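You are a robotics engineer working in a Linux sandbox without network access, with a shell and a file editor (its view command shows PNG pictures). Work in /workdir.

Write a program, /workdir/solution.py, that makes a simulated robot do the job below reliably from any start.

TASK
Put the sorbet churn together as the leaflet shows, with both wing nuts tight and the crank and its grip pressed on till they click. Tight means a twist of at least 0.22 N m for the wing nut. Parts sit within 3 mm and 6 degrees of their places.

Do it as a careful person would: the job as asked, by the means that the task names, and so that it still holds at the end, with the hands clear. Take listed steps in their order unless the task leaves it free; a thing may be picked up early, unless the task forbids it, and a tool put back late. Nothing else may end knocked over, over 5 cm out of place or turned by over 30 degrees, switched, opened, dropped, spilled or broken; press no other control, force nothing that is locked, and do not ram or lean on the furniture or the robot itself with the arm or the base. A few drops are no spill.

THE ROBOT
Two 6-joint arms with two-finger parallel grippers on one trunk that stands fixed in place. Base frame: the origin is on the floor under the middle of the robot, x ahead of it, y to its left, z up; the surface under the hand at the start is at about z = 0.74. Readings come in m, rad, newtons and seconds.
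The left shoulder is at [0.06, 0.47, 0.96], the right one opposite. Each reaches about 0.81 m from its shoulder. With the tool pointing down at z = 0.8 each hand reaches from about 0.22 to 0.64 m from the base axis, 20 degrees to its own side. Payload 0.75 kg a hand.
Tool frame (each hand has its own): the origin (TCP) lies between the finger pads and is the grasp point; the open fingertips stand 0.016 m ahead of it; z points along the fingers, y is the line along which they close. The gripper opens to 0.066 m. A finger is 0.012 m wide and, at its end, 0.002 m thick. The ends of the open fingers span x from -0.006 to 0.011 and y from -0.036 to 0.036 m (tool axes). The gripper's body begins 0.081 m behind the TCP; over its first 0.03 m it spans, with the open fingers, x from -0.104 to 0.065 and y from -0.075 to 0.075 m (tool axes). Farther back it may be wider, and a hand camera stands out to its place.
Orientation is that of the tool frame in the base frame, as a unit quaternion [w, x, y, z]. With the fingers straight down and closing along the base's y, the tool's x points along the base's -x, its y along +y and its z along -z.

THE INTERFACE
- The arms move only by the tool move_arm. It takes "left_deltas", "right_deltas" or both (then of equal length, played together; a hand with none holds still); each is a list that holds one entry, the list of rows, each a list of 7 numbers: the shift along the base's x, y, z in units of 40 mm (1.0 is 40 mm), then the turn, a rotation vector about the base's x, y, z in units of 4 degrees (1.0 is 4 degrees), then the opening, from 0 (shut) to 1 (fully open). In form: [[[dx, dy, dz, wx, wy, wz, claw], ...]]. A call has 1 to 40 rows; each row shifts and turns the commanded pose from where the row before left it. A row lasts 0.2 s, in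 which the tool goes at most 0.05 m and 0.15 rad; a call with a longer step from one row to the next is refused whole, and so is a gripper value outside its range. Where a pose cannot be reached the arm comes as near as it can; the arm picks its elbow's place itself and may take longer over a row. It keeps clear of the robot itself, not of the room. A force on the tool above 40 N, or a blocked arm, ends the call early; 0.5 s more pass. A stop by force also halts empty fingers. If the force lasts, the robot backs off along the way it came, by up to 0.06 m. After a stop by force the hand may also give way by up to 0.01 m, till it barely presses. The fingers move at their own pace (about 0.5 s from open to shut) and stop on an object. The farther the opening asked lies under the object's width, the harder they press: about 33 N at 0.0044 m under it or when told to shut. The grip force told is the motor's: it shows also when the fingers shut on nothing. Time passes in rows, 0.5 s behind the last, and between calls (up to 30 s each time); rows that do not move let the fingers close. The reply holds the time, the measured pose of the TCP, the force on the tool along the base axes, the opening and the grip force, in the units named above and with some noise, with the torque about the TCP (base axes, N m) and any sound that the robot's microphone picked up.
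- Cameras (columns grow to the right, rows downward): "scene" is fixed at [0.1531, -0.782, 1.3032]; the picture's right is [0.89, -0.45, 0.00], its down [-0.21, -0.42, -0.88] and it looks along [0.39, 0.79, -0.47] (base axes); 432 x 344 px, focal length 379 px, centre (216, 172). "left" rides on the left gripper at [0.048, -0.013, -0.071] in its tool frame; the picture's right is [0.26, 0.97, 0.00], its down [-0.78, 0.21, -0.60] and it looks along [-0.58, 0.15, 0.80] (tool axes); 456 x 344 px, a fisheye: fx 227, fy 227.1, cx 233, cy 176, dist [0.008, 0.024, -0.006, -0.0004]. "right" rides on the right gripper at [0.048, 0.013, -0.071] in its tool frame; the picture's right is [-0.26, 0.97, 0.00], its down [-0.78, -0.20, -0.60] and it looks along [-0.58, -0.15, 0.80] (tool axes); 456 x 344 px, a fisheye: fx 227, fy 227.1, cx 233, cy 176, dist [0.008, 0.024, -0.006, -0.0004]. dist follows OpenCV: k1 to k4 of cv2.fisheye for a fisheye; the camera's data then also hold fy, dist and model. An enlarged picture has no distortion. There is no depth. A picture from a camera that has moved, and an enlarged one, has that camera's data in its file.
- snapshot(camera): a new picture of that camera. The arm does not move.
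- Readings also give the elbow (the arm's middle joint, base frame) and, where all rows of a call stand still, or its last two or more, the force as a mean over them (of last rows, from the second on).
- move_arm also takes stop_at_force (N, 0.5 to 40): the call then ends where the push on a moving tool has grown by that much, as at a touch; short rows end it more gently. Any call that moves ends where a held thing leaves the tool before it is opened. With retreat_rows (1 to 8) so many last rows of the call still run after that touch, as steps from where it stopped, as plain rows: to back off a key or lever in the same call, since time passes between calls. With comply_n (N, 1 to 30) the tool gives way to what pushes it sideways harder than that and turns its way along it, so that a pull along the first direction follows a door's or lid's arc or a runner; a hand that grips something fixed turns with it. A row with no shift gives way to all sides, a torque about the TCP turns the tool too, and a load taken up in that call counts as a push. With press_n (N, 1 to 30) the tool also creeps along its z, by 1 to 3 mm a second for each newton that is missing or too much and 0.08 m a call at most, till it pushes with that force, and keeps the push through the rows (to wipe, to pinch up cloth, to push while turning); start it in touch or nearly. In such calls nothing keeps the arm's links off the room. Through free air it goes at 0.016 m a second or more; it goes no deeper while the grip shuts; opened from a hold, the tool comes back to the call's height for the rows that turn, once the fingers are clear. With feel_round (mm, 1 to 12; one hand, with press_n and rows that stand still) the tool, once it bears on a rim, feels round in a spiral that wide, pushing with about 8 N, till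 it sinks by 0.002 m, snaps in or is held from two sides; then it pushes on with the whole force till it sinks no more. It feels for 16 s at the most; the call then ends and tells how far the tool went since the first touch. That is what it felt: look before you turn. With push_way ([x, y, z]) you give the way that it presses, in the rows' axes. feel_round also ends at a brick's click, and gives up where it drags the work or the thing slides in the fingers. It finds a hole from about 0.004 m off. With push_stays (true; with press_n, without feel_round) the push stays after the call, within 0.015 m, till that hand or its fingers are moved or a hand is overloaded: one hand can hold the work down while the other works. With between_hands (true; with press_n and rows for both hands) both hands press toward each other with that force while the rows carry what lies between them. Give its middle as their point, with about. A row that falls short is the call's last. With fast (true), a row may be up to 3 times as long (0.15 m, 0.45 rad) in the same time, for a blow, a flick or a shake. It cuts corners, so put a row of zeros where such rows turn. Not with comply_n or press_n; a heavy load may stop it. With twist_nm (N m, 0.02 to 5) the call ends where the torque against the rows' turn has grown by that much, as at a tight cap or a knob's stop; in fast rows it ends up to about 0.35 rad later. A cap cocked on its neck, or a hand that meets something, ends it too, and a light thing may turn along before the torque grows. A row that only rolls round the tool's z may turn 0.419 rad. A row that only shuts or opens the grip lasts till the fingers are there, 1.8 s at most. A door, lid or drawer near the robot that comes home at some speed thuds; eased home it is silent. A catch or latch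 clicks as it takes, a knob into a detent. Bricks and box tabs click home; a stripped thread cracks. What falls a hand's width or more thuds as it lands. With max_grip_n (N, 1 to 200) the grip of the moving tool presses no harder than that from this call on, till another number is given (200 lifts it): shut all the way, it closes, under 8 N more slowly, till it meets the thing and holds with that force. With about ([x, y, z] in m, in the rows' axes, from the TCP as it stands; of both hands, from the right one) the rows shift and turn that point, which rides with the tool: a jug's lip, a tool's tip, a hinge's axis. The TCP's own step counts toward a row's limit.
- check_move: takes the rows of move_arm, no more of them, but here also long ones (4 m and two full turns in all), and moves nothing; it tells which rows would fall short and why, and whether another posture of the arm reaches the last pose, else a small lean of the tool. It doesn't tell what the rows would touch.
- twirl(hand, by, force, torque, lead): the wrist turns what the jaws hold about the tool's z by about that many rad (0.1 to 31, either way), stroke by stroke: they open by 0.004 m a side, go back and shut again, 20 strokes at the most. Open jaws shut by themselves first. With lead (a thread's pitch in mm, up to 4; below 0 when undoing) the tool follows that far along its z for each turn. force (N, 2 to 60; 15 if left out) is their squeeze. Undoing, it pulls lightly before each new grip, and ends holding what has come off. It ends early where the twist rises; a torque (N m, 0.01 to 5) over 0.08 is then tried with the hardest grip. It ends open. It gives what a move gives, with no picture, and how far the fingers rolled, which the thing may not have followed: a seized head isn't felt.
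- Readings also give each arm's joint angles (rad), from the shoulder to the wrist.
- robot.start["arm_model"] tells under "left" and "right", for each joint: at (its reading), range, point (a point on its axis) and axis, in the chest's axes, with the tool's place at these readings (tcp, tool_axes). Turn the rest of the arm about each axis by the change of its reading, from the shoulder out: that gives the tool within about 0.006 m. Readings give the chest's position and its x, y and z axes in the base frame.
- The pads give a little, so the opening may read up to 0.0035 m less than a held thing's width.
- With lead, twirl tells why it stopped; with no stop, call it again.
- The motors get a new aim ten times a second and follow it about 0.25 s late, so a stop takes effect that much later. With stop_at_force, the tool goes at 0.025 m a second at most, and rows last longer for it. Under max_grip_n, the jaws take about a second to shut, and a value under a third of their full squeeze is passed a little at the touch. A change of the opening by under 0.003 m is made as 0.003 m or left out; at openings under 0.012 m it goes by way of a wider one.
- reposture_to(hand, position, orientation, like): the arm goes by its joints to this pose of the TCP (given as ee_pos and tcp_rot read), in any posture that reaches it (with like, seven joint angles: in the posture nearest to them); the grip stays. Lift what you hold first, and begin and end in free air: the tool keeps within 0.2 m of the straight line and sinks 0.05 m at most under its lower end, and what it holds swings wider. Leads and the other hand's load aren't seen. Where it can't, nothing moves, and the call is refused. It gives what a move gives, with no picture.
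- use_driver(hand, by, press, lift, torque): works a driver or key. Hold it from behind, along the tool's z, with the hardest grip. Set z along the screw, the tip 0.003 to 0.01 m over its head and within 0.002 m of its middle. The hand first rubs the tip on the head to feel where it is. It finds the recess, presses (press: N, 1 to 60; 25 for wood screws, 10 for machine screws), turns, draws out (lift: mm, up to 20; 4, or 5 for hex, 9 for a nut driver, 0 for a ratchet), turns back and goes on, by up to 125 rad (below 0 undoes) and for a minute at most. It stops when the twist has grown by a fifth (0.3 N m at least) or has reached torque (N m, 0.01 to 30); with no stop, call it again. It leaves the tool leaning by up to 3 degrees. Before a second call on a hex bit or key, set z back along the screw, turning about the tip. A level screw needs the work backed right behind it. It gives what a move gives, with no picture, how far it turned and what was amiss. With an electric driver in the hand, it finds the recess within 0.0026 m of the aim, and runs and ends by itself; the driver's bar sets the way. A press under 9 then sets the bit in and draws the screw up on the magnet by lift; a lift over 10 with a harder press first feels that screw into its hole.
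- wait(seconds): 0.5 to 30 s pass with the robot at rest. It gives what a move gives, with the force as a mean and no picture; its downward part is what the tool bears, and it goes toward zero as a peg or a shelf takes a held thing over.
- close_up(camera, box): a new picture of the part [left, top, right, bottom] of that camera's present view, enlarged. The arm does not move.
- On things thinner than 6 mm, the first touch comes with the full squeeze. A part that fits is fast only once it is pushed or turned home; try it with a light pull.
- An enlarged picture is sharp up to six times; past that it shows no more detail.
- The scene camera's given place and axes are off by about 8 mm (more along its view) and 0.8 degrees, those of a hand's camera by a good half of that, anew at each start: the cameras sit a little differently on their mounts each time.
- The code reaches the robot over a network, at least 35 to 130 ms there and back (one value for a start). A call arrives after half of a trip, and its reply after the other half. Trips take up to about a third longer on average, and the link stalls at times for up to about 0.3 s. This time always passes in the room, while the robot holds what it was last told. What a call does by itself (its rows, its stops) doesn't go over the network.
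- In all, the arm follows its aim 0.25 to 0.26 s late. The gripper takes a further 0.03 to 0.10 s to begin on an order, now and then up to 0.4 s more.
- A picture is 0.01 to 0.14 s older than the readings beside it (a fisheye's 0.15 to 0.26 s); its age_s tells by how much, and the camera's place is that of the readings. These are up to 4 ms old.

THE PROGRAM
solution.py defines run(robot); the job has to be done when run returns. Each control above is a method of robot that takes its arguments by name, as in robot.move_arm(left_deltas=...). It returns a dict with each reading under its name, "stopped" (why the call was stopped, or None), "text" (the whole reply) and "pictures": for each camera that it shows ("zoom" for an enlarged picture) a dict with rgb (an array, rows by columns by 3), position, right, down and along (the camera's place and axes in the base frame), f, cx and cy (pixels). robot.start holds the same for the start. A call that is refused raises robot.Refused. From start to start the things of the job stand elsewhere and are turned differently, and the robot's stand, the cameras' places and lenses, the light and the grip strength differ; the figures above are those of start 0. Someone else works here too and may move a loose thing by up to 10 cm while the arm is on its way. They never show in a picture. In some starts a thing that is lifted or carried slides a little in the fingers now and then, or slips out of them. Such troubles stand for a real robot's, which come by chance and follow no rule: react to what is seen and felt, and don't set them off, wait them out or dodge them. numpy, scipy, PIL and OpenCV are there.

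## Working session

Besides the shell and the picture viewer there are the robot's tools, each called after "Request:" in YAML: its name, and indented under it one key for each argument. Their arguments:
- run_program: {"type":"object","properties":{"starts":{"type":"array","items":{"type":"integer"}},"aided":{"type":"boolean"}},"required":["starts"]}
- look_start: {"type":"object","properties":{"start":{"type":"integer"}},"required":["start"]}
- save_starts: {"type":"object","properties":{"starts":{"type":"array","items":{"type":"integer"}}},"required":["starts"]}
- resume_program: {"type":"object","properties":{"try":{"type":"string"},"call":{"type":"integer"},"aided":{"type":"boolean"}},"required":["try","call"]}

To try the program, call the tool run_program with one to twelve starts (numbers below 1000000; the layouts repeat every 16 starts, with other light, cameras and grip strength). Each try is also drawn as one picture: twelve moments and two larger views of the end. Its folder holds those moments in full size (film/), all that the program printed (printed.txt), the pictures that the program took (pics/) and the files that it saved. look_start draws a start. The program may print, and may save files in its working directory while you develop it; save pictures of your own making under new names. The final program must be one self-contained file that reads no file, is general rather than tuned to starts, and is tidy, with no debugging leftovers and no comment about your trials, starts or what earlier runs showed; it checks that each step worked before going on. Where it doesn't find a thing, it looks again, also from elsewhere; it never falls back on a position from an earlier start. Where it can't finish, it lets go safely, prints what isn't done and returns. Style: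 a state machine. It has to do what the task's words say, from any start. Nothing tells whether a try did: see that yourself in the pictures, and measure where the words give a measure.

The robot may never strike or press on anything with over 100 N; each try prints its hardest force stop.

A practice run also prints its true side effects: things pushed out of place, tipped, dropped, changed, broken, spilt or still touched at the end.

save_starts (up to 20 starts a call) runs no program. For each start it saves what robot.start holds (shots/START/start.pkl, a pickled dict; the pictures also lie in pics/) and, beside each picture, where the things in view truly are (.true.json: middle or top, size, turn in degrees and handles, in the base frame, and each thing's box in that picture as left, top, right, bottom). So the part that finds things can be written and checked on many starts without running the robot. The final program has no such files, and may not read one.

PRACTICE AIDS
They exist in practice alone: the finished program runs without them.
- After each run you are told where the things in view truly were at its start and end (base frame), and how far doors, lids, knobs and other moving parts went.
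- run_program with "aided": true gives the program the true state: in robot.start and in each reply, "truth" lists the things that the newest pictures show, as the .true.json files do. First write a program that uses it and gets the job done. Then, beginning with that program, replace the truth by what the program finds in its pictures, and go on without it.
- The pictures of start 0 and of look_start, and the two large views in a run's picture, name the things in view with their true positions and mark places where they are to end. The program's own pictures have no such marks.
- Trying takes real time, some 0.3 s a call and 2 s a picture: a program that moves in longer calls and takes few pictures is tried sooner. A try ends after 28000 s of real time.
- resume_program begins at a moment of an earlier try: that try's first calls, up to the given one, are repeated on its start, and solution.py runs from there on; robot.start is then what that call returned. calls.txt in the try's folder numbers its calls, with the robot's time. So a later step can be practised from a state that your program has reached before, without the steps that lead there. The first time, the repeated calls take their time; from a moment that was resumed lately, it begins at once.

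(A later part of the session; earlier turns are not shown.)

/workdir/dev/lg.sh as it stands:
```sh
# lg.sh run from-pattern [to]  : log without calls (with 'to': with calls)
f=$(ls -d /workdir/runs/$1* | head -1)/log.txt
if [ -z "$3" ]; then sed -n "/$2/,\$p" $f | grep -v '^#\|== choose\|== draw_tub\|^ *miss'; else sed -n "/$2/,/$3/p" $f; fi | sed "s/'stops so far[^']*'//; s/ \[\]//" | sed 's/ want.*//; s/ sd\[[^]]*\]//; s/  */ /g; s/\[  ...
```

Request:
run_program:
  starts: [17,19,20,21,24,25,26,27,28,29,30,31]
  aided: true

```text
start 17: the program ran to its end; ended at 1633 s after 1205 calls; force stops 1, the hardest at 40 N; side effects: none; picture: runs/042_start17/film.png
truly, at the start (base frame, m): churn tub middle [0.615, 0.096, 0.839], turned -97.0 degrees; churn can middle [0.433, -0.121, 0.804], turned -4.0 degrees; cold pack middle [0.682, -0.253, 0.814], turned 9.0 degrees; cold pack middle [0.44, -0.005, 0.814], turned -134.0 degrees; cold pack middle [0.43, -0.22, 0.814], turned -15.0 degrees; cold pack middle [0.42, 0.134, 0.814], turned -41.0 degrees; dasher middle [0.595, 0.427, 0.747], turned -73.0 degrees; can lid middle [0.599, -0.127, 0.755], turned -145.0 degrees; churn bridge middle [0.511, 0.298, 0.749], turned -177.0 degrees; brass bush middle [0.459, -0.293, 0.751], turned -2.0 degrees; wing nut middle [0.693, -0.382, 0.751], turned -94.0 degrees; wing nut middle [0.389, -0.337, 0.751], turned -79.0 degrees; crank middle [0.544, -0.301, 0.758], turned -90.0 degrees; crank grip middle [0.607, -0.38, 0.753], turned -95.0 degrees; folded blue t-shirt middle [0.531, -0.555, 0.771], turned -89.0 degrees; folded blue t-shirt middle [0.53, -0.563, 0.75], turned -91.0 degrees
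truly, at the end (base frame, m): churn tub middle [0.436, -0.098, 0.839], turned -47.0 degrees; churn can middle [0.437, -0.098, 0.822], turned -51.0 degrees; cold pack middle [0.437, -0.035, 0.832], turned 178.0 degrees; cold pack middle [0.373, -0.095, 0.832], turned -92.0 degrees; cold pack middle [0.433, -0.16, 0.832], turned -1.0 degrees; cold pack middle [0.498, -0.099, 0.832], turned 89.0 degrees; dasher middle [0.437, -0.098, 0.861], turned 134.0 degrees; can lid middle [0.437, -0.098, 0.893], turned 107.0 degrees; churn bridge middle [0.437, -0.098, 0.921], turned 133.0 degrees; brass bush middle [0.437, -0.099, 0.925], turned -17.0 degrees; wing nut middle [0.359, -0.016, 0.935], turned 71.0 degrees; wing nut middle [0.513, -0.179, 0.935], turned -72.0 degrees; crank middle [0.412, -0.124, 0.962], turned -45.0 degrees; crank grip middle [0.385, -0.15, 0.981], turned 98.0 degrees
pick: the bush is not where it was
The churn is put together.

start 19: the program ran to its end; ended at 1506 s after 1192 calls; force stops 0; side effects: none; picture: runs/042_start19/film.png
truly, at the start (base frame, m): churn tub middle [0.568, -0.032, 0.839], turned -86.0 degrees; churn can middle [0.388, -0.216, 0.804], turned -6.0 degrees; cold pack middle [0.552, -0.324, 0.814], turned 178.0 degrees; cold pack middle [0.378, -0.096, 0.814], turned 71.0 degrees; cold pack middle [0.386, -0.326, 0.814], turned 16.0 degrees; cold pack middle [0.338, 0.14, 0.814], turned -104.0 degrees; dasher middle [0.563, 0.314, 0.747], turned -117.0 degrees; can lid middle [0.555, -0.235, 0.755], turned -86.0 degrees; churn bridge middle [0.531, 0.186, 0.749], turned -179.0 degrees; brass bush middle [0.68, -0.353, 0.751], turned 119.0 degrees; wing nut middle [0.365, -0.422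, 0.751], turned -112.0 degrees; wing nut middle [0.466, -0.48, 0.751], turned 33.0 degrees; crank middle [0.584, -0.411, 0.751], turned -28.0 degrees; crank grip middle [0.704, -0.425, 0.754], turned -11.0 degrees
truly, at the end (base frame, m): churn tub middle [0.376, -0.093, 0.839], turned -44.0 degrees; churn can middle [0.376, -0.094, 0.822], turned 4.0 degrees; cold pack middle [0.315, -0.092, 0.832], turned -89.0 degrees; cold pack middle [0.376, -0.155, 0.832], turned 1.0 degrees; cold pack middle [0.438, -0.092, 0.832], turned 91.0 degrees; dasher middle [0.376, -0.094, 0.861], turned 130.0 degrees; can lid middle [0.375, -0.094, 0.893], turned -63.0 degrees; churn bridge middle [0.376, -0.094, 0.921], turned 135.0 degrees; brass bush middle [0.375, -0.095, 0.925], turned -117.0 degrees; wing nut middle [0.296, -0.015, 0.935], turned -151.0 degrees; wing nut middle [0.456, -0.172, 0.935], turned 4.0 degrees; crank middle [0.349, -0.119, 0.962], turned -46.0 degrees; crank grip middle [0.322, -0.145, 0.981], turned -23.0 degrees
check: the pack is beside its place
pick: the pack has slipped out of the fingers
check: the pack is beside its place
pick: the lid has slipped out of the fingers
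The churn is put together.

start 20: the program ran to its end; ended at 1830 s after 1284 calls; force stops 1, the hardest at 40 N; side effects: none; picture: runs/042_start20/film.png
truly, at the start (base frame, m): churn tub middle [0.496, 0.068, 0.839], turned -83.0 degrees; churn can middle [0.303, -0.089, 0.804], turned 176.0 degrees; cold pack middle [0.415, -0.243, 0.814], turned 176.0 degrees; cold pack middle [0.325, 0.057, 0.814], turned -86.0 degrees; cold pack middle [0.527, -0.374, 0.814], turned -176.0 degrees; cold pack middle [0.297, 0.215, 0.814], turned 86.0 degrees; dasher middle [0.493, 0.347, 0.747], turned -79.0 degrees; can lid middle [0.493, -0.139, 0.755], turned -90.0 degrees; churn bridge middle [0.516, 0.245, 0.749], turned -179.0 degrees; brass bush middle [0.382, -0.369, 0.751], turned -75.0 degrees; wing nut middle [0.294, -0.171, 0.751], turned 8.0 degrees; wing nut middle [0.313, -0.259, 0.751], turned -74.0 degrees; crank middle [0.513, -0.321, 0.758], turned -88.0 degrees; crank grip middle [0.294, -0.334, 0.754], turned -5.0 degrees
truly, at the end (base frame, m): churn tub middle [0.381, -0.082, 0.839], turned -36.0 degrees; churn can middle [0.381, -0.082, 0.822], turned -176.0 degrees; cold pack middle [0.391, -0.144, 0.832], turned 10.0 degrees; cold pack middle [0.37, -0.019, 0.832], turned -171.0 degrees; cold pack middle [0.318, -0.088, 0.832], turned -83.0 degrees; cold pack middle [0.441, -0.072, 0.832], turned 99.0 degrees; can lid middle [0.381, -0.083, 0.893], turned -150.0 degrees; churn bridge middle [0.382, -0.083, 0.921], turned 144.0 degrees; brass bush middle [0.381, -0.083, 0.925], turned -68.0 degrees; wing nut middle [0.472, -0.148, 0.935], turned 9.0 degrees; wing nut middle [0.291, -0.016, 0.935], turned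 47.0 degrees; crank middle [0.36, -0.111, 0.962], turned -36.0 degrees; crank grip middle [0.29, -0.337, 0.753], turned -76.0 degrees; folded blue t-shirt middle [0.431, -0.555, 0.771], turned -89.0 degrees; folded blue t-shirt middle [0.43, -0.563, 0.75], turned -91.0 degrees; sorbet churn leaflet middle [0.739, -0.174, 0.873], turned -88.0 degrees
pick: the pack has slipped out of the fingers
pick: the crank has slipped out of the fingers
pick: the fingers did not get to the grip
pick: the right arm stopped: stopped in row 14 (right hand): the force on the tool passed its limit at 40 N (the readings are from after the stop); the commanded pose is now the measured one
pick: the right arm has no clear way
pick: the fingers did not get to the grip
pick: the fingers did not get to the grip
pick: something is in the way of the right hand
pick: the fingers did not get to the grip
pick: the right arm has no clear way
finish: the right arm has no clear way
Not fitted: grip

start 21: the program ran to its end; ended at 1017 s after 731 calls; force stops 3, the hardest at 40 N; side effects: churn bridge is still touched; picture: runs/042_start21/film.png
truly, at the start (base frame, m): churn tub middle [0.613, 0.04, 0.839], turned -70.0 degrees; churn can middle [0.41, -0.144, 0.804], turned 168.0 degrees; cold pack middle [0.57, -0.29, 0.814], turned 180.0 degrees; cold pack middle [0.394, -0.026, 0.814], turned -89.0 degrees; cold pack middle [0.43, -0.27, 0.814], turned 0.0 degrees; cold pack middle [0.442, 0.118, 0.814], turned -92.0 degrees; dasher middle [0.614, 0.376, 0.747], turned -107.0 degrees; can lid middle [0.688, -0.192, 0.755], turned -59.0 degrees; churn bridge middle [0.526, 0.233, 0.749], turned 179.0 degrees; brass bush middle [0.582, -0.436, 0.751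], turned -101.0 degrees; wing nut middle [0.771, -0.319, 0.751], turned -172.0 degrees; wing nut middle [0.503, -0.437, 0.751], turned -111.0 degrees; crank middle [0.569, -0.358, 0.758], turned -96.0 degrees; crank grip middle [0.395, -0.379, 0.753], turned 169.0 degrees
truly, at the end (base frame, m): churn tub middle [0.422, -0.096, 0.839], turned -46.0 degrees; churn can middle [0.422, -0.096, 0.822], turned -140.0 degrees; cold pack middle [0.422, -0.034, 0.832], turned 178.0 degrees; cold pack middle [0.36, -0.094, 0.832], turned -91.0 degrees; cold pack middle [0.42, -0.157, 0.832], turned 0.0 degrees; cold pack middle [0.485, -0.096, 0.832], turned 89.0 degrees; dasher middle [0.423, -0.096, 0.861], turned -150.0 degrees; can lid middle [0.423, -0.096, 0.893], turned -17.0 degrees; churn bridge middle [0.354, 0.238, 0.749], turned -87.0 degrees; brass bush middle [0.582, -0.436, 0.751], turned -101.0 degrees; wing nut middle [0.771, -0.319, 0.751], turned -172.0 degrees; wing nut middle [0.503, -0.437, 0.751], turned -111.0 degrees; crank middle [0.569, -0.358, 0.758], turned -96.0 degrees; crank grip middle [0.395, -0.379, 0.753], turned 169.0 degrees
check: the pack is beside its place
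pick: the left arm stopped: stopped in row 1 (left hand): the force on the tool passed its limit at 40 N (the readings are from after the stop); the commanded pose is now the measured one
insert: the left arm stopped: stopped in row 1 (left hand): the force on the tool passed its limit at 40 N (the readings are from after the stop); the commanded pose is now the measured one
insert: the bridge cannot be brought to its place as it is held
put_back: the left arm stopped: stopped in row 7 (left hand): the force on the tool passed its limit at 40 N (the readings are from after the stop); the commanded pose is now the measured one
insert: the bridge cannot be brought to its place as it is held
pick: something is in the way of the left hand
pick: something is in the way of the left hand
pick: the bridge is not where it was
Not fitted: bridge, bush, nut, nut, crank, grip

start 24: the program ran to its end; ended at 1298 s after 735 calls; force stops 0; side effects: none; picture: runs/042_start24/film.png
truly, at the start (base frame, m): churn tub middle [0.485, 0.005, 0.839], turned -98.0 degrees; churn can middle [0.269, -0.181, 0.804], turned -36.0 degrees; cold pack middle [0.444, -0.292, 0.814], turned 78.0 degrees; cold pack middle [0.289, -0.047, 0.814], turned -87.0 degrees; cold pack middle [0.335, -0.353, 0.814], turned -7.0 degrees; cold pack middle [0.29, 0.064, 0.814], turned 15.0 degrees; dasher middle [0.52, 0.282, 0.747], turned -83.0 degrees; can lid middle [0.567, -0.244, 0.755], turned 129.0 degrees; churn bridge middle [0.395, 0.185, 0.749], turned -178.0 degrees; brass bush middle [0.346, -0.497, 0.751], turned -11.0 degrees; wing nut middle [0.581, -0.462, 0.751], turned -29.0 degrees; wing nut middle [0.506, -0.487, 0.751], turned 132.0 degrees;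 crank middle [0.497, -0.39, 0.758], turned -75.0 degrees; crank grip middle [0.378, -0.433, 0.753], turned -133.0 degrees; folded blue t-shirt middle [0.431, -0.655, 0.771], turned -89.0 degrees; sorbet churn leaflet middle [0.809, -0.287, 0.873], turned -92.0 degrees
truly, at the end (base frame, m): churn tub middle [0.485, 0.005, 0.839], turned -98.0 degrees; churn can middle [0.288, -0.279, 0.804], turned -52.0 degrees; cold pack middle [0.444, -0.292, 0.814], turned 78.0 degrees; cold pack middle [0.429, -0.471, 0.814], turned -121.0 degrees; cold pack middle [0.335, -0.353, 0.814], turned -7.0 degrees; cold pack middle [0.208, 0.073, 0.12], turned 89.0 degrees; dasher middle [0.52, 0.282, 0.747], turned -83.0 degrees; can lid middle [0.567, -0.244, 0.755], turned 129.0 degrees; churn bridge middle [0.395, 0.185, 0.749], turned -178.0 degrees; brass bush middle [0.346, -0.497, 0.751], turned -11.0 degrees; wing nut middle [0.581, -0.462, 0.751], turned -29.0 degrees; wing nut middle [0.506, -0.487, 0.751], turned 132.0 degrees; crank middle [0.497, -0.39, 0.758], turned -75.0 degrees; crank grip middle [0.378, -0.433, 0.753], turned -133.0 degrees
set_down: the pack is not where it was
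recover: the pack is not to be found
choose: the pack is not to be found
choose: the pack is not to be found
choose: the pack is not to be found
choose: the pack is not to be found
choose: the pack is not to be found
choose: the pack is not to be found
Not fitted: can, pack, pack, pack, pack, dasher, lid, bridge, bush, nut, nut, crank, grip

start 25: the program ran to its end; ended at 1639 s after 1256 calls; force stops 1, the hardest at 40 N; side effects: none; picture: runs/042_start25/film.png
truly, at the start (base frame, m): churn tub middle [0.5, 0.11, 0.839], turned -81.0 degrees; churn can middle [0.331, -0.111, 0.804], turned -128.0 degrees; cold pack middle [0.471, -0.233, 0.814], turned -173.0 degrees; cold pack middle [0.313, 0.01, 0.814], turned -31.0 degrees; cold pack middle [0.327, -0.257, 0.814], turned 12.0 degrees; cold pack middle [0.318, 0.134, 0.814], turned -9.0 degrees; dasher middle [0.467, 0.372, 0.747], turned -82.0 degrees; can lid middle [0.489, -0.123, 0.755], turned -85.0 degrees; churn bridge middle [0.284, 0.305, 0.749], turned 83.0 degrees; brass bush middle [0.535, -0.303, 0.751], turned -83.0 degrees; wing nut middle [0.594, -0.394, 0.751], turned 52.0 degrees; wing nut middle [0.603, -0.332, 0.751], turned -84.0 degrees; crank middle [0.438, -0.338, 0.751], turned -80.0 degrees; crank grip middle [0.347, -0.352, 0.754], turned -172.0 degrees
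truly, at the end (base frame, m): churn tub middle [0.377, -0.093, 0.839], turned -38.0 degrees; churn can middle [0.377, -0.092, 0.822], turned -119.0 degrees; cold pack middle [0.368, -0.031, 0.832], turned -172.0 degrees; cold pack middle [0.315, -0.1, 0.832], turned -83.0 degrees; cold pack middle [0.382, -0.154, 0.832], turned 7.0 degrees; cold pack middle [0.438, -0.085, 0.832], turned 97.0 degrees; dasher middle [0.377, -0.092, 0.861], turned 142.0 degrees; can lid middle [0.377, -0.092, 0.893], turned -80.0 degrees; churn bridge middle [0.376, -0.092, 0.921], turned -38.0 degrees; brass bush middle [0.376, -0.092, 0.925], turned -113.0 degrees; wing nut middle [0.288, -0.024, 0.935], turned 42.0 degrees; wing nut middle [0.465, -0.161, 0.935], turned -139.0 degrees; crank middle [0.356, -0.121, 0.962], turned -35.0 degrees; crank grip middle [0.335, -0.152, 0.981], turned -107.0 degrees
check: the pack is beside its place
check: the pack is beside its place
pick: the left arm stopped: stopped in row 1 (left hand): the force on the tool passed its limit at 40 N (the readings are from after the stop); the commanded pose is now the measured one
The churn is put together.

start 26: the program ran to its end; ended at 1574 s after 1204 calls; force stops 1, the hardest at 40 N; side effects: none; picture: runs/042_start26/film.png
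truly, at the start (base frame, m): churn tub middle [0.576, -0.04, 0.839], turned -173.0 degrees; churn can middle [0.39, -0.22, 0.804], turned 0.0 degrees; cold pack middle [0.507, -0.236, 0.814], turned -83.0 degrees; cold pack middle [0.346, 0.001, 0.814], turned 43.0 degrees; cold pack middle [0.378, -0.314, 0.814], turned -3.0 degrees; cold pack middle [0.314, -0.205, 0.814], turned 90.0 degrees; dasher middle [0.511, 0.242, 0.747], turned -87.0 degrees; can lid middle [0.638, -0.26, 0.755], turned 144.0 degrees; churn bridge middle [0.46, 0.125, 0.749], turned -178.0 degrees; brass bush middle [0.472, -0.475, 0.751], turned -59.0 degrees; wing nut middle [0.687, -0.405, 0.751], turned -58.0 degrees; wing nut middle [0.359, -0.394, 0.751], turned -105.0 degrees; crank middle [0.557, -0.426, 0.758], turned -90.0 degrees; crank grip middle [0.433, -0.381, 0.754], turned 168.0 degrees
truly, at the end (base frame, m): churn tub middle [0.379, -0.092, 0.839], turned 139.0 degrees; churn can middle [0.379, -0.092, 0.822], turned 5.0 degrees; cold pack middle [0.317, -0.096, 0.832], turned -87.0 degrees; cold pack middle [0.376, -0.03, 0.832], turned -177.0 degrees; cold pack middle [0.382, -0.154, 0.832], turned 4.0 degrees; cold pack middle [0.44, -0.087, 0.832], turned 95.0 degrees; dasher middle [0.379, -0.093, 0.861], turned 137.0 degrees; can lid middle [0.379, -0.093, 0.893], turned 177.0 degrees; churn bridge middle [0.379, -0.092, 0.921], turned 139.0 degrees; brass bush middle [0.379, -0.093, 0.925], turned 33.0 degrees; wing nut middle [0.294, -0.018, 0.935], turned -118.0 degrees; wing nut middle [0.463, -0.166, 0.935], turned -179.0 degrees; crank middle [0.355, -0.119, 0.962], turned -43.0 degrees; crank grip middle [0.329, -0.147, 0.981], turned -108.0 degrees
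pick: the can has slipped out of the fingers
pick: the pack has slipped out of the fingers
pick: the left arm stopped: stopped in row 1 (left hand): the force on the tool passed its limit at 40 N (the readings are from after the stop); the commanded pose is now the measured one
The churn is put together.

start 27: the program ran to its end; ended at 1303 s after 1039 calls; force stops 0; side effects: none; picture: runs/042_start27/film.png
truly, at the start (base frame, m): churn tub middle [0.551, -0.045, 0.839], turned -98.0 degrees; churn can middle [0.345, -0.279, 0.804], turned 94.0 degrees; cold pack middle [0.463, -0.306, 0.814], turned -179.0 degrees; cold pack middle [0.377, -0.157, 0.814], turned 88.0 degrees; cold pack middle [0.387, -0.375, 0.814], turned -3.0 degrees; cold pack middle [0.349, -0.026, 0.814], turned 80.0 degrees; dasher middle [0.564, 0.274, 0.747], turned -70.0 degrees; can lid middle [0.633, -0.339, 0.755], turned 79.0 degrees; churn bridge middle [0.439, 0.147, 0.749], turned 177.0 degrees; brass bush middle [0.651, -0.432, 0.751], turned 159.0 degrees; wing nut middle [0.626, -0.527, 0.751], turned -86.0 degrees; wing nut middle [0.47, -0.546, 0.751], turned 72.0 degrees; crank middle [0.479, -0.473, 0.758], turned -83.0 degrees; crank grip middle [0.385, -0.446, 0.753], turned -167.0 degrees; folded blue t-shirt middle [0.481, -0.705, 0.771], turned -89.0 degrees; folded blue t-shirt middle [0.48, -0.713, 0.75], turned -91.0 degrees
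truly, at the end (base frame, m): churn tub middle [0.371, -0.091, 0.839], turned -42.0 degrees; churn can middle [0.371, -0.091, 0.822], turned 111.0 degrees; cold pack middle [0.309, -0.095, 0.832], turned -88.0 degrees; cold pack middle [0.366, -0.027, 0.832], turned -176.0 degrees; cold pack middle [0.374, -0.15, 0.832], turned 3.0 degrees; dasher middle [0.371, -0.092, 0.861], turned 137.0 degrees; can lid middle [0.371, -0.092, 0.893], turned 112.0 degrees; churn bridge middle [0.371, -0.092, 0.921], turned 138.0 degrees; brass bush middle [0.37, -0.092, 0.925], turned -118.0 degrees; wing nut middle [0.454, -0.166, 0.935], turned 2.0 degrees; wing nut middle [0.287, -0.016, 0.935], turned 38.0 degrees; crank middle [0.348, -0.12, 0.962], turned -39.0 degrees; crank grip middle [0.325, -0.15, 0.981], turned -81.0 degrees
The churn is put together.

start 28: the program ran to its end; ended at 1588 s after 1196 calls; force stops 1, the hardest at 40 N; side effects: none; picture: runs/042_start28/film.png
truly, at the start (base frame, m): churn tub middle [0.448, 0.064, 0.839], turned -89.0 degrees; churn can middle [0.283, -0.183, 0.804], turned -13.0 degrees; cold pack middle [0.439, -0.291, 0.814], turned 174.0 degrees; cold pack middle [0.277, -0.005, 0.814], turned 167.0 degrees; cold pack middle [0.279, -0.272, 0.814], turned -1.0 degrees; cold pack middle [0.26, 0.145, 0.814], turned -121.0 degrees; dasher middle [0.439, 0.348, 0.747], turned -78.0 degrees; can lid middle [0.463, -0.149, 0.755], turned -17.0 degrees; churn bridge middle [0.38, 0.248, 0.749], turned 179.0 degrees; brass bush middle [0.329, -0.365, 0.751], turned 50.0 degrees; wing nut middle [0.543, -0.325, 0.751], turned -56.0 degrees; wing nut middle [0.25, -0.087, 0.751], turned -166.0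 degrees; crank middle [0.424, -0.409, 0.751], turned -24.0 degrees; sorbet churn leaflet middle [0.726, -0.245, 0.873], turned -77.0 degrees
truly, at the end (base frame, m): churn tub middle [0.376, -0.097, 0.839], turned -44.0 degrees; churn can middle [0.376, -0.096, 0.822], turned -22.0 degrees; cold pack middle [0.375, -0.033, 0.832], turned -180.0 degrees; cold pack middle [0.315, -0.097, 0.832], turned -89.0 degrees; cold pack middle [0.377, -0.158, 0.832], turned 1.0 degrees; cold pack middle [0.439, -0.096, 0.832], turned 91.0 degrees; can lid middle [0.376, -0.096, 0.893], turned 0.0 degrees; churn bridge middle [0.376, -0.096, 0.921], turned -44.0 degrees; brass bush middle [0.376, -0.095, 0.925], turned 53.0 degrees; wing nut middle [0.457, -0.174, 0.935], turned -1.0 degrees; wing nut middle [0.296, -0.019, 0.935], turned 152.0 degrees; crank middle [0.214, -0.249, 0.758], turned -2.0 degrees; crank grip middle [0.534, -0.447, 0.753], turned -45.0 degrees
pick: the can has slipped out of the fingers
pick: the pack has slipped out of the fingers
pick: the dasher has slipped out of the fingers
pick: the fingers did not get to the crank
pick: the fingers did not get to the crank
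pick: the fingers did not get to the crank
pick: the right arm has no clear way
pick: the right arm has no clear way
pick: the right arm has no clear way
pick: the right arm has no clear way
pick: the right arm has no clear way
finish: the right arm has no clear way
Not fitted: crank, grip

start 29: the program ran to its end; ended at 1601 s after 1176 calls; force stops 0; side effects: none; picture: runs/042_start29/film.png
truly, at the start (base frame, m): churn tub middle [0.539, 0.152, 0.839], turned -84.0 degrees; churn can middle [0.379, -0.062, 0.804], turned 18.0 degrees; cold pack middle [0.617, -0.202, 0.814], turned 172.0 degrees; cold pack middle [0.354, 0.069, 0.814], turned 100.0 degrees; cold pack middle [0.378, -0.16, 0.814], turned 2.0 degrees; cold pack middle [0.374, 0.231, 0.814], turned 84.0 degrees; dasher middle [0.537, 0.477, 0.747], turned -113.0 degrees; can lid middle [0.618, -0.097, 0.755], turned 72.0 degrees; churn bridge middle [0.515, 0.346, 0.749], turned 179.0 degrees; brass bush middle [0.42, -0.239, 0.751], turned 167.0 degrees; wing nut middle [0.375, -0.308, 0.751], turned 99.0 degrees; wing nut middle [0.468, -0.334, 0.751], turned 179.0 degrees; crank middle [0.505, -0.263, 0.758], turned -84.0 degrees; crank grip middle [0.347, -0.245, 0.754], turned -152.0 degrees
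truly, at the end (base frame, m): churn tub middle [0.376, -0.064, 0.839], turned -48.0 degrees; churn can middle [0.377, -0.064, 0.822], turned 76.0 degrees; cold pack middle [0.439, -0.066, 0.832], turned 88.0 degrees; cold pack middle [0.314, -0.059, 0.832], turned -92.0 degrees; cold pack middle [0.374, -0.124, 0.832], turned -2.0 degrees; cold pack middle [0.378, -0.003, 0.832], turned 177.0 degrees; dasher middle [0.377, -0.064, 0.861], turned 129.0 degrees; can lid middle [0.377, -0.064, 0.893], turned 78.0 degrees; churn bridge middle [0.376, -0.065, 0.921], turned 132.0 degrees; brass bush middle [0.376, -0.065, 0.925], turned -154.0 degrees; wing nut middle [0.301, 0.019, 0.935], turned 105.0 degrees; crank middle [0.35, -0.088, 0.962], turned -49.0 degrees; crank grip middle [0.321, -0.113, 0.981], turned -68.0 degrees
pick: the dasher has slipped out of the fingers
pick: the grip is not where it was
The churn is put together.

start 30: the program ran to its end; ended at 1644 s after 1317 calls; force stops 2, the hardest at 40 N; side effects: none; picture: runs/042_start30/film.png
truly, at the start (base frame, m): churn tub middle [0.465, 0.032, 0.839], turned -99.0 degrees; churn can middle [0.272, -0.176, 0.804], turned 6.0 degrees; cold pack middle [0.408, -0.2, 0.814], turned -121.0 degrees; cold pack middle [0.266, -0.07, 0.814], turned -19.0 degrees; cold pack middle [0.28, -0.27, 0.814], turned 0.0 degrees; cold pack middle [0.267, 0.111, 0.814], turned 46.0 degrees; dasher middle [0.428, 0.373, 0.747], turned -63.0 degrees; can lid middle [0.531, -0.263, 0.755], turned 7.0 degrees; churn bridge middle [0.329, 0.244, 0.749], turned 180.0 degrees; brass bush middle [0.289, -0.4, 0.751], turned -90.0 degrees; wing nut middle [0.312, -0.343, 0.751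], turned -7.0 degrees; wing nut middle [0.401, -0.444, 0.751], turned 105.0 degrees; crank middle [0.495, -0.411, 0.751], turned 15.0 degrees; crank grip middle [0.221, -0.349, 0.753], turned -178.0 degrees
truly, at the end (base frame, m): churn tub middle [0.376, -0.094, 0.839], turned -42.0 degrees; churn can middle [0.376, -0.094, 0.822], turned 8.0 degrees; cold pack middle [0.315, -0.098, 0.832], turned -87.0 degrees; cold pack middle [0.381, -0.153, 0.832], turned 4.0 degrees; cold pack middle [0.37, -0.032, 0.832], turned -177.0 degrees; can lid middle [0.376, -0.094, 0.893], turned 20.0 degrees; churn bridge middle [0.376, -0.093, 0.921], turned -41.0 degrees; brass bush middle [0.375, -0.093, 0.925], turned -126.0 degrees; wing nut middle [0.293, -0.019, 0.935], turned 38.0 degrees; wing nut middle [0.46, -0.168, 0.935], turned -173.0 degrees; crank middle [0.351, -0.119, 0.962], turned -43.0 degrees; crank grip middle [0.221, -0.349, 0.753], turned -178.0 degrees; folded blue t-shirt middle [0.38, -0.606, 0.771], turned -88.0 degrees; folded blue t-shirt middle [0.38, -0.613, 0.75], turned -91.0 degrees
check: the pack is beside its place
pick: the pack has slipped out of the fingers
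check: the pack is beside its place
pick: the fingers did not get to the grip
pick: the grip is not where it was
pick: the fingers did not get to the grip
pick: the right arm stopped: stopped in row 24 (right hand): the arm was blocked (hand on something outside); the commanded pose is now the measured one
pick: the right arm has no clear way
pick: the fingers did not get to the grip
pick: the right arm stopped: stopped in row 7 (right hand): the force on the tool passed its limit at 40 N (the readings are from after the stop); the commanded pose is now the measured one
pick: the fingers did not get to the grip
Not fitted: grip

start 31: the program ran to its end; ended at 1577 s after 1280 calls; force stops 0; side effects: none; picture: runs/042_start31/film.png
truly, at the start (base frame, m): churn tub middle [0.464, -0.052, 0.839], turned 2.0 degrees; churn can middle [0.287, -0.224, 0.804], turned -5.0 degrees; cold pack middle [0.403, -0.321, 0.814], turned 169.0 degrees; cold pack middle [0.232, -0.079, 0.814], turned -75.0 degrees; cold pack middle [0.272, -0.329, 0.814], turned -15.0 degrees; cold pack middle [0.228, 0.1, 0.814], turned -100.0 degrees; dasher middle [0.374, 0.243, 0.747], turned -99.0 degrees; can lid middle [0.526, -0.311, 0.755], turned -92.0 degrees; churn bridge middle [0.427, 0.1, 0.749], turned -1.0 degrees; brass bush middle [0.555, -0.491, 0.751], turned -95.0 degrees; wing nut middle [0.346, -0.471, 0.751], turned 132.0 degrees; wing nut middle [0.271, -0.485, 0.751], turned 108.0 degrees; crank middle [0.469, -0.446, 0.751], turned 55.0 degrees; crank grip middle [0.227, -0.414, 0.753], turned -140.0 degrees
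truly, at the end (base frame, m): churn tub middle [0.38, -0.092, 0.839], turned -40.0 degrees; churn can middle [0.381, -0.092, 0.822], turned -14.0 degrees; cold pack middle [0.374, -0.031, 0.832], turned -176.0 degrees; cold pack middle [0.319, -0.096, 0.832], turned -85.0 degrees; cold pack middle [0.386, -0.154, 0.832], turned 5.0 degrees; cold pack middle [0.439, -0.087, 0.832], turned 95.0 degrees; dasher middle [0.38, -0.093, 0.861], turned -41.0 degrees; can lid middle [0.381, -0.093, 0.893], turned -61.0 degrees; churn bridge middle [0.381, -0.094, 0.921], turned -40.0 degrees; brass bush middle [0.38, -0.094, 0.925], turned -74.0 degrees; wing nut middle [0.466, -0.164, 0.935], turned -172.0 degrees; wing nut middle [0.294, -0.021, 0.935], turned -145.0 degrees; crank middle [0.357, -0.121, 0.962], turned -41.0 degrees; crank grip middle [0.332, -0.149, 0.981], turned 153.0 degrees; folded blue t-shirt middle [0.381, -0.655, 0.771], turned -89.0 degrees; folded blue t-shirt middle [0.38, -0.663, 0.75], turned -91.0 degrees
check: the pack is beside its place
check: the pack is beside its place
pick: the lid is not where it was
pick: the crank has slipped out of the fingers
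pick: the fingers did not get to the grip
The churn is put together.
```

```bash
cd /workdir; W=200 sh dev/lg.sh 042_start20 '== pick grip' 'TROUBLE' | head -50
```

```text
== pick grip right cost3.7 lean47/40 [309.4 -339.3]->[328.9 -144.1] #1170
#1171 t1627 l n19 d[-148.4 501.3 45.9] p[196.9 688 1144.5] F[1.4 1.9 -5.0] T0.0 q-0.01 gap66.0 
#1172 t1632 r n23 d[-85.7 -209.1 -299.7] p[310.9 -377.2 871.4] F[0.4 1.2 4.3] T-0.21 q-0.20 gap38.0 ["right hand out of reach approached as far as the arm can: row 18 (row 18: the arm would meet the r
 fit831 #1174 grip q0.56 n142 d[-0.5 -0.8 -0.6 0.1 -0.2 -1.5] at[309 -340.1 751.9] y170.4
#1175 t1634 r n13 d[-44.1 33.3 -86.9] p[310.5 -376.8 871.2] F[0.3 0.3 4.2] T-0.07 q-0.20 gap38.0 ["right hand out of reach approached as far as the arm can: row 1 (row 1: the arm would meet the robot'
#1176 t1635 r n12 d[-43.9 31.4 -103.5] p[310.4 -376.9 871.1] F[1.8 1.1 4.2] T-0.05 q-0.20 gap38.0 ["right hand out of reach approached as far as the arm can: row 1 (row 1: the arm would meet the robot
#1177 t1636 r n12 d[-44.3 29.1 -114.5] p[310.4 -376.9 871.1] F[0.5 -0.1 3.5] T-0.06 q-0.20 gap38.0 ["right hand out of reach approached as far as the arm can: row 1 (row 1: the arm would meet the robo
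#1178 t1637 r n12 d[-44.2 28.4 -121.2] p[310.4 -376.8 870.9] F[1.6 -0.4 3.1] T-0.05 q-0.20 gap38.0 ["right hand out of reach approached as far as the arm can: row 1 (row 1: the arm would meet the robo
#1179 t1638 r n12 d[-44.2 28.3 -121] p[310.3 -376.8 870.8] F[0.3 -0.8 3.4] T-0.04 q-0.20 gap38.0 ["right hand out of reach approached as far as the arm can: row 1 (row 1: the arm would meet the robot'
#1180 t1638 r n12 d[-44.1 28.3 -120.9] p[310.3 -376.9 870.8] F[1.3 -0.7 3.7] T-0.09 q-0.20 gap38.0 ["right hand out of reach approached as far as the arm can: row 1 (row 1: the arm would meet the robo
#1181 t1639 r n12 d[-44.1 28.4 -120.9] p[310.2 -376.9 870.7] F[0.7 0.0 4.4] T-0.06 q-0.20 gap38.0 ["right hand out of reach approached as far as the arm can: row 1 (row 1: the arm would meet the robot
#1182 t1640 r n12 d[-44 28.4 -120.8] p[310.2 -376.9 870.7] F[0.5 -0.3 3.7] T-0.05 q-0.20 gap38.0 ["right hand out of reach approached as far as the arm can: row 1 (row 1: the arm would meet the robot'
#1183 t1641 r n12 d[-44 28.4 -120.8] p[310.1 -377 870.6] F[-0.1 -0.1 3.3] T-0.07 q-0.20 gap38.0 ["right hand out of reach approached as far as the arm can: row 1 (row 1: the arm would meet the robot's
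#1184 t1642 r n12 d[-43.9 28.5 -120.7] p[310.1 -377 870.6] F[0.6 0.3 4.3] T-0.07 q-0.20 gap38.0 ["right hand out of reach approached as far as the arm can: row 1 (row 1: the arm would meet the robot's
#1185 t1642 r n12 d[-43.9 28.5 -120.7] p[310 -377 870.5] F[-0.1 -0.7 2.8] T-0.06 q-0.20 gap38.0 ["right hand out of reach approached as far as the arm can: row 1 (row 1: the arm would meet the robot's
#1186 t1643 r n12 d[-43.8 28.5 -120.6] p[310 -377.1 870.5] F[0.0 -0.7 3.1] T-0.04 q-0.20 gap38.0 ["right hand out of reach approached as far as the arm can: row 1 (row 1: the arm would meet the robot'
#1187 t1644 r n12 d[-43.8 28.6 -120.6] p[310 -377.1 870.4] F[0.3 -0.8 3.4] T-0.01 q-0.20 gap38.0 ["right hand out of reach approached as far as the arm can: row 1 (row 1: the arm would meet the robot'
 TROUBLE pick the fingers did not get to the grip
== pick grip right cost4.7 lean27/60 [309 -340.1]->[328.9 -144.1] #1187
#1188 t1655 r n24 d[-64.7 48.5 -63.5] p[246 -327 807.9] F[2.7 0.8 4.3] T0.16 q0.49 gap38.0 
 fit832 #1190 grip q0.59 n105 d[0.7 1.6 0.5 -0.1 0 0.3] at[309.7 -338.5 752.4] y171.8
#1191 t1662 r n25 d[23.2 -2.1 -18.5] p[269.6 -328.6 788.9] F[2.8 -0.3 3.6] T0.12 q-1.14 gap38.0  miss[24.4 -11.7 -0.9 -49.4 -38.9 -30]
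#1192 t1666 r n25 d[2.2 -1.7 -14] p[282.6 -345.9 787.8] F[6.2 -1.2 4.8] T0.18 q-2.20 gap38.0 ["right hand out of reach approached as far as the arm can: row 16 (row 16: the arm would meet the robot's 
#1193 t1667 r n40 d[-88.9 -15.7 -24.4] p[282.4 -345.9 787.8] F[4.6 -1.5 4.5] T0.15 q-2.20 gap38.0 ["right hand out of reach approached as far as the arm can: row 3 (row 3: the arm would meet the robot
#1194 t1668 r n40 d[73.2 23.9 3] p[282.2 -345.9 787.8] F[5.2 -0.4 4.3] T0.12 q-2.20 gap38.0 ["right hand out of reach approached as far as the arm can: row 1 (row 1: the arm would meet the robot's bod
#1195 t1669 r n16 d[-0.1 5.4 -3.3] p[282.1 -345.9 787.8] F[4.9 -1.0 4.7] T0.12 q-2.20 gap38.0 ["right hand out of reach approached as far as the arm can: row 1 (row 1: the arm would meet the robot's b
#1196 t1670 r n40 d[-112 -35.7 -30.3] p[282.1 -345.8 787.7] F[4.1 -0.7 4.2] T0.1 q-2.20 gap38.0 ["right hand out of reach approached as far as the arm can: row 3 (row 3: the arm would meet the robot's
#1197 t1671 r n40 d[96.7 41.9 3] p[281.9 -345.8 787.4] F[2.8 -1.4 6.3] T0.14 q-2.20 gap38.0 ["right hand out of reach approached as far as the arm can: row 1 (row 1: the arm would meet the robot's bod
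#1198 t1672 r n20 d[-0.4 6.1 -4.6] p[281.8 -345.8 787.3] F[2.9 -0.4 5.5] T0.11 q-2.20 gap38.0 ["right hand out of reach approached as far as the arm can: row 1 (row 1: the arm would meet the robot's b
#1199 t1673 r n40 d[-112.1 -35.9 -29.9] p[281.8 -345.8 787.3] F[1.4 -0.3 5.7] T0.17 q-2.20 gap38.0 ["right hand out of reach approached as far as the arm can: row 3 (row 3: the arm would meet the robo
#1200 t1675 r n40 d[97.1 41.9 3] p[318.7 -334.7 787.1] F[-3.2 -3.4 -9.8] T0.11 q-3.00 gap38.0 ['right hand out of reach approached as far as the arm can: row 7 (row 7: joint 4 at its end (1 is at the 
#1201 t1676 r n20 d[-0.4 6.1 -4.5] p[320.5 -334.8 788.4] F[-2.0 1.1 -4.8] T-0.14 q-3.05 gap38.0 ['right hand out of reach approached as far as the arm can: row 1 (row 1: joint 4 6 at its end (1 is at 
#1202 t1677 r n40 d[-29.2 -2.2 -15] p[321.2 -334.9 790.1] F[-0.8 1.2 -13.1] T-0.13 q-3.05 gap38.0 ['right hand out of reach approached as far as the arm can: row 2 (row 2: joint 4 6 at its end (1 is a
#1203 t1679 r n40 d[-24 2.4 -16.8] p[321 -334.3 793.6] F[-0.8 1.1 8.5] T-0.09 q-2.10 gap38.0 ["right hand out of reach approached as far as the arm can: row 10 (row 10: the arm would meet the robot's 
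#1204 t1680 r n1 d[-1.2 0.5 -0.8] p[321.1 -334.3 793.6] F[-0.1 1.5 7.7] T-0.08 q-2.10 gap38.0  miss[-40.9 -9.3 -46.9 -71.9 13.2 2.8]
#1205 t1681 r n40 d[-132.6 -98.1 -33.2] p[321.3 -334.3 793.6] F[-0.6 0.8 8.0] T-0.07 q-2.10 gap38.0 ["right hand out of reach approached as far as the arm can: row 3 (row 3: the arm would meet the rob
#1206 t1682 r n40 d[85.3 92.4 3.5] p[321.4 -334.3 793.6] F[-0.4 2.0 7.5] T-0.07 q-2.10 gap38.0 ["right hand out of reach approached as far as the arm can: row 1 (row 1: the arm would meet the robot's 
#1207 t1683 r n23 d[-7.1 6.3 -7.4] p[321.5 -334.4 793.6] F[0.1 1.4 6.1] T-0.08 q-2.10 gap38.0 ["right hand out of reach approached as far as the arm can: row 1 (row 1: the arm would meet the robot's b
#1208 t1684 r n40 d[-135.8 -46.2 -30.8] p[321.5 -334.6 793.4] F[0.5 1.3 7.6] T-0.07 q-2.10 gap38.0 ["right hand out of reach approached as far as the arm can: row 3 (row 3: the arm would meet the robo
#1209 t1685 r n40 d[88.2 39.8 0.3] p[321.6 -334.6 793.4] F[-0.3 0.7 6.3] T-0.07 q-2.10 gap38.0 ["right hand out of reach approached as far as the arm can: row 1 (row 1: the arm would meet the robot's 
#1210 t1686 r n28 d[-7.4 7.1 -7.1] p[321.6 -334.6 793.4] F[-0.2 1.3 5.4] T-0.08 q-2.10 gap38.0 ["right hand out of reach approached as far as the arm can: row 1 (row 1: the arm would meet the robot's 
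#1211 t1687 r n40 d[-135.9 -46.1 -30.6] p[321.7 -334.6 793.4] F[0.1 1.0 6.0] T-0.06 q-2.10 gap38.0 ["right hand out of reach approached as far as the arm can: row 3 (row 3: the arm would meet the robo
#1212 t1688 r n40 d[88.3 39.9 0.4] p[325.5 -338 790.1] F[-0.9 -0.9 -14.7] T0.0 q-2.12 gap38.0 ["right hand out of reach approached as far as the arm can: row 1 (row 1: the arm would meet the robot's b
#1213 t1689 r n28 d[-7.5 7.1 -7.1] p[325.4 -338.1 790] F[-2.0 -1.9 -14.2] T0.01 q-2.12 gap38.0 ["right hand out of reach approached as far as the arm can: row 1 (row 1: the arm would meet the robot's 
#1214 t1690 r n40 d[-136.6 -91.6 -30.9] p[325.3 -338.1 790.1] F[-2.7 -2.0 -13.2] T0.0 q-2.12 gap38.0 ["right hand out of reach approached as far as the arm can: row 3 (row 3: the arm would meet the ro
#1215 t1691 r n40 d[85.4 89.6 3.8] p[325.2 -338.1 790.1] F[-2.5 -2.1 -13.1] T0.03 q-2.12 gap38.0 ["right hand out of reach approached as far as the arm can: row 1 (row 1: the arm would meet the robot'
#1216 t1692 r n23 d[-7.6 6.2 -6.8] p[325.1 -338.1 790.2] F[-2.8 -0.7 -12.8] T0.03 q-2.12 gap38.0 ["right hand out of reach approached as far as the arm can: row 1 (row 1: the arm would meet the robot'
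#1217 t1693 r n40 d[-136.4 -91.5 -31.1] p[325 -338.1 790.2] F[-2.8 -1.0 -11.8] T0.03 q-2.12 gap38.0 ["right hand out of reach approached as far as the arm can: row 3 (row 3: the arm would meet the rob
#1218 t1694 r n40 d[85.4 89.6 3.8] p[325 -338.1 790.3] F[-2.5 -1.3 -11.3] T0.06 q-2.12 gap38.0 ["right hand out of reach approached as far as the arm can: row 1 (row 1: the arm would meet the robot's 
```

```bash
cd /workdir && for s in 20 21 24 28 30 31; do echo "-- $s"; grep "^== pick\|TROUBLE" runs/042_start$s/log.txt | grep -B1 -A1 TROUBLE | grep -v "^--" | sed 's/ cpu.*//' | cut -c1-130 | tail -16; done
```

```text
-- 20
== pick grip right cost3.7 lean47/40 [ 309.4 -339.3]->[ 328.9 -144.1] #1170
  TROUBLE pick the fingers did not get to the grip
== pick grip right cost4.7 lean27/60 [ 309.  -340.1]->[ 328.9 -144.1] #1187
  TROUBLE pick the right arm stopped: stopped in row 14 (right hand): the force on the tool passed its limit at 40 N (the readings
== pick grip right cost5.7 lean47/40 [ 309.7 -338.5]->[ 328.9 -144.1] #1225
  TROUBLE pick the right arm has no clear way
== pick grip right cost5.7 lean47/40 [ 309.7 -338.5]->[ 328.9 -144.1] #1226
  TROUBLE pick the fingers did not get to the grip
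== pick grip right cost5.9 lean17/70 [ 308.8 -340. ]->[ 328.9 -144.1] #1243
  TROUBLE pick the fingers did not get to the grip
== pick grip right cost6.3 lean5/6 [ 309.  -340.5]->[ 551.7 -413.7] #1260
  TROUBLE pick something is in the way of the right hand
== pick grip right cost6.3 lean3/3 [ 309.8 -338.5]->[ 551.7 -413.7] #1266
  TROUBLE pick the fingers did not get to the grip
== pick grip right cost6.4 lean6/6 [ 305.8 -340.2]->[ 538.  -338.7] #1283
  TROUBLE pick the right arm has no clear way
-- 21
== pick pack right cost1.7 lean29/30 [389.5  76.9]->[ 494. -100.] #441
  TROUBLE check the pack is beside its place
== pick pack right cost1.5 lean30/30 [495.6 -98. ]->[ 494. -100.] #488
== pick bridge left cost3.7 lean35/35 [531.  231.4]->[426.  -98.3] #645
  TROUBLE pick the left arm stopped: stopped in row 1 (left hand): the force on the tool passed its limit at 40 N (the readings ar
== pick bridge left cost5.0 lean35/35 [531.8 230.3]->[426.  -98.3] #664
  TROUBLE insert the left arm stopped: stopped in row 1 (left hand): the force on the tool passed its limit at 40 N (the readings 
  TROUBLE insert the bridge cannot be brought to its place as it is held
  TROUBLE put_back the left arm stopped: stopped in row 7 (left hand): the force on the tool passed its limit at 40 N (the reading
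  TROUBLE insert the bridge cannot be brought to its place as it is held
== pick bridge left cost2.9 lean35/35 [365.8 223.6]->[425.1 -95.3] #708
  TROUBLE pick something is in the way of the left hand
== pick bridge left cost3.9 lean35/35 [365.2 224. ]->[425.1 -95.3] #720
  TROUBLE pick something is in the way of the left hand
== pick bridge left cost5.0 lean35/35 [366.7 223.8]->[425.1 -95.3] #727
  TROUBLE pick the bridge is not where it was
-- 24
== pick pack left cost3.1 lean0/0 [291.5  58. ]->[214.7  74. ] #160
  TROUBLE set_down the pack is not where it was
  TROUBLE recover the pack is not to be found
  TROUBLE choose the pack is not to be found
  TROUBLE choose the pack is not to be found
  TROUBLE choose the pack is not to be found
  TROUBLE choose the pack is not to be found
  TROUBLE choose the pack is not to be found
  TROUBLE choose the pack is not to be found
-- 28
== pick crank right cost0.1 lean5/5 [ 217.3 -213.5]->[378.6 -95.2] #1132
  TROUBLE pick the fingers did not get to the crank
== pick crank right cost0.3 lean1/0 [ 216.3 -212.8]->[378.6 -95.2] #1149
  TROUBLE pick the fingers did not get to the crank
== pick crank right cost2.1 lean5/5 [ 217.1 -212.1]->[378.6 -95.2] #1165
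  TROUBLE pick the fingers did not get to the crank
== pick crank right cost2.3 lean5/5 [ 218.  -213.2]->[378.6 -95.2] #1195
  TROUBLE pick the right arm has no clear way
== pick crank right cost2.3 lean5/5 [ 218.  -213.2]->[378.6 -95.2] #1196
  TROUBLE pick the right arm has no clear way
== pick crank right cost2.3 lean5/5 [ 218.  -213.2]->[378.6 -95.2] #1196
  TROUBLE pick the right arm has no clear way
== pick crank right cost2.3 lean5/5 [ 218.  -213.2]->[378.6 -95.2] #1196
  TROUBLE pick the right arm has no clear way
== pick crank right cost2.3 lean5/5 [ 218.  -213.2]->[378.6 -95.2] #1196
  TROUBLE pick the right arm has no clear way
-- 30
== pick grip right cost4.7 lean22/65 [ 216.9 -322.3]->[ 325.9 -147.5] #1217
  TROUBLE pick the fingers did not get to the grip
== pick grip right cost4.8 lean22/65 [ 216.8 -321.9]->[ 325.9 -147.5] #1234
  TROUBLE pick the grip is not where it was
== pick grip right cost4.8 lean22/65 [ 217.1 -321.9]->[ 325.9 -147.5] #1251
  TROUBLE pick the fingers did not get to the grip
== pick grip right cost5.5 lean47/40 [ 215.5 -321. ]->[ 325.9 -147.5] #1268
  TROUBLE pick the right arm stopped: stopped in row 24 (right hand): the arm was blocked (hand on something outside); the command
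== pick grip right cost5.5 lean47/40 [ 215.5 -321. ]->[ 325.9 -147.5] #1270
  TROUBLE pick the right arm has no clear way
== pick grip right cost5.5 lean47/40 [ 215.5 -321. ]->[ 325.9 -147.5] #1271
  TROUBLE pick the fingers did not get to the grip
== pick grip right cost6.5 lean6/6 [ 216. -322.]->[ 202.3 -240.3] #1288
  TROUBLE pick the right arm stopped: stopped in row 7 (right hand): the force on the tool passed its limit at 40 N (the readings 
== pick grip right cost6.6 lean6/6 [ 215.6 -323. ]->[ 508.3 -589.7] #1294
  TROUBLE pick the fingers did not get to the grip
-- 31
== pick pack right cost0.0 lean0/0 [ 262.  -331.8]->[ 381.5 -159.9] #229
  TROUBLE check the pack is beside its place
== pick pack right cost0.0 lean0/0 [219.6 -77.9]->[306.9 -99.2] #268
== pick pack right cost0.7 lean20/20 [ 396.4 -314.7]->[367.6 -24.6] #365
  TROUBLE check the pack is beside its place
== pick pack right cost0.7 lean20/20 [367.7 -22. ]->[367.6 -24.6] #415
== pick lid right cost0.0 lean0/0 [ 519.  -310.5]->[374.2 -92.8] #599
  TROUBLE pick the lid is not where it was
== pick lid right cost0.0 lean0/0 [ 473.5 -334.7]->[374.2 -92.8] #616
== pick crank right cost0.1 lean0/0 [ 496.7 -485.2]->[373.9 -91.6] #1106
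  TROUBLE pick the crank has slipped out of the fingers
  TROUBLE recover the crank is not where it was
== pick crank right cost0.1 lean0/0 [ 495.8 -480.4]->[373.9 -91.6] #1131
== pick grip right cost6.5 lean10/10 [ 234.7 -435. ]->[ 492.3 -589.7] #1194
  TROUBLE pick the fingers did not get to the grip
== pick grip right cost7.5 lean40/6 [ 235.4 -435.7]->[ 578.  -537.3] #1211
```

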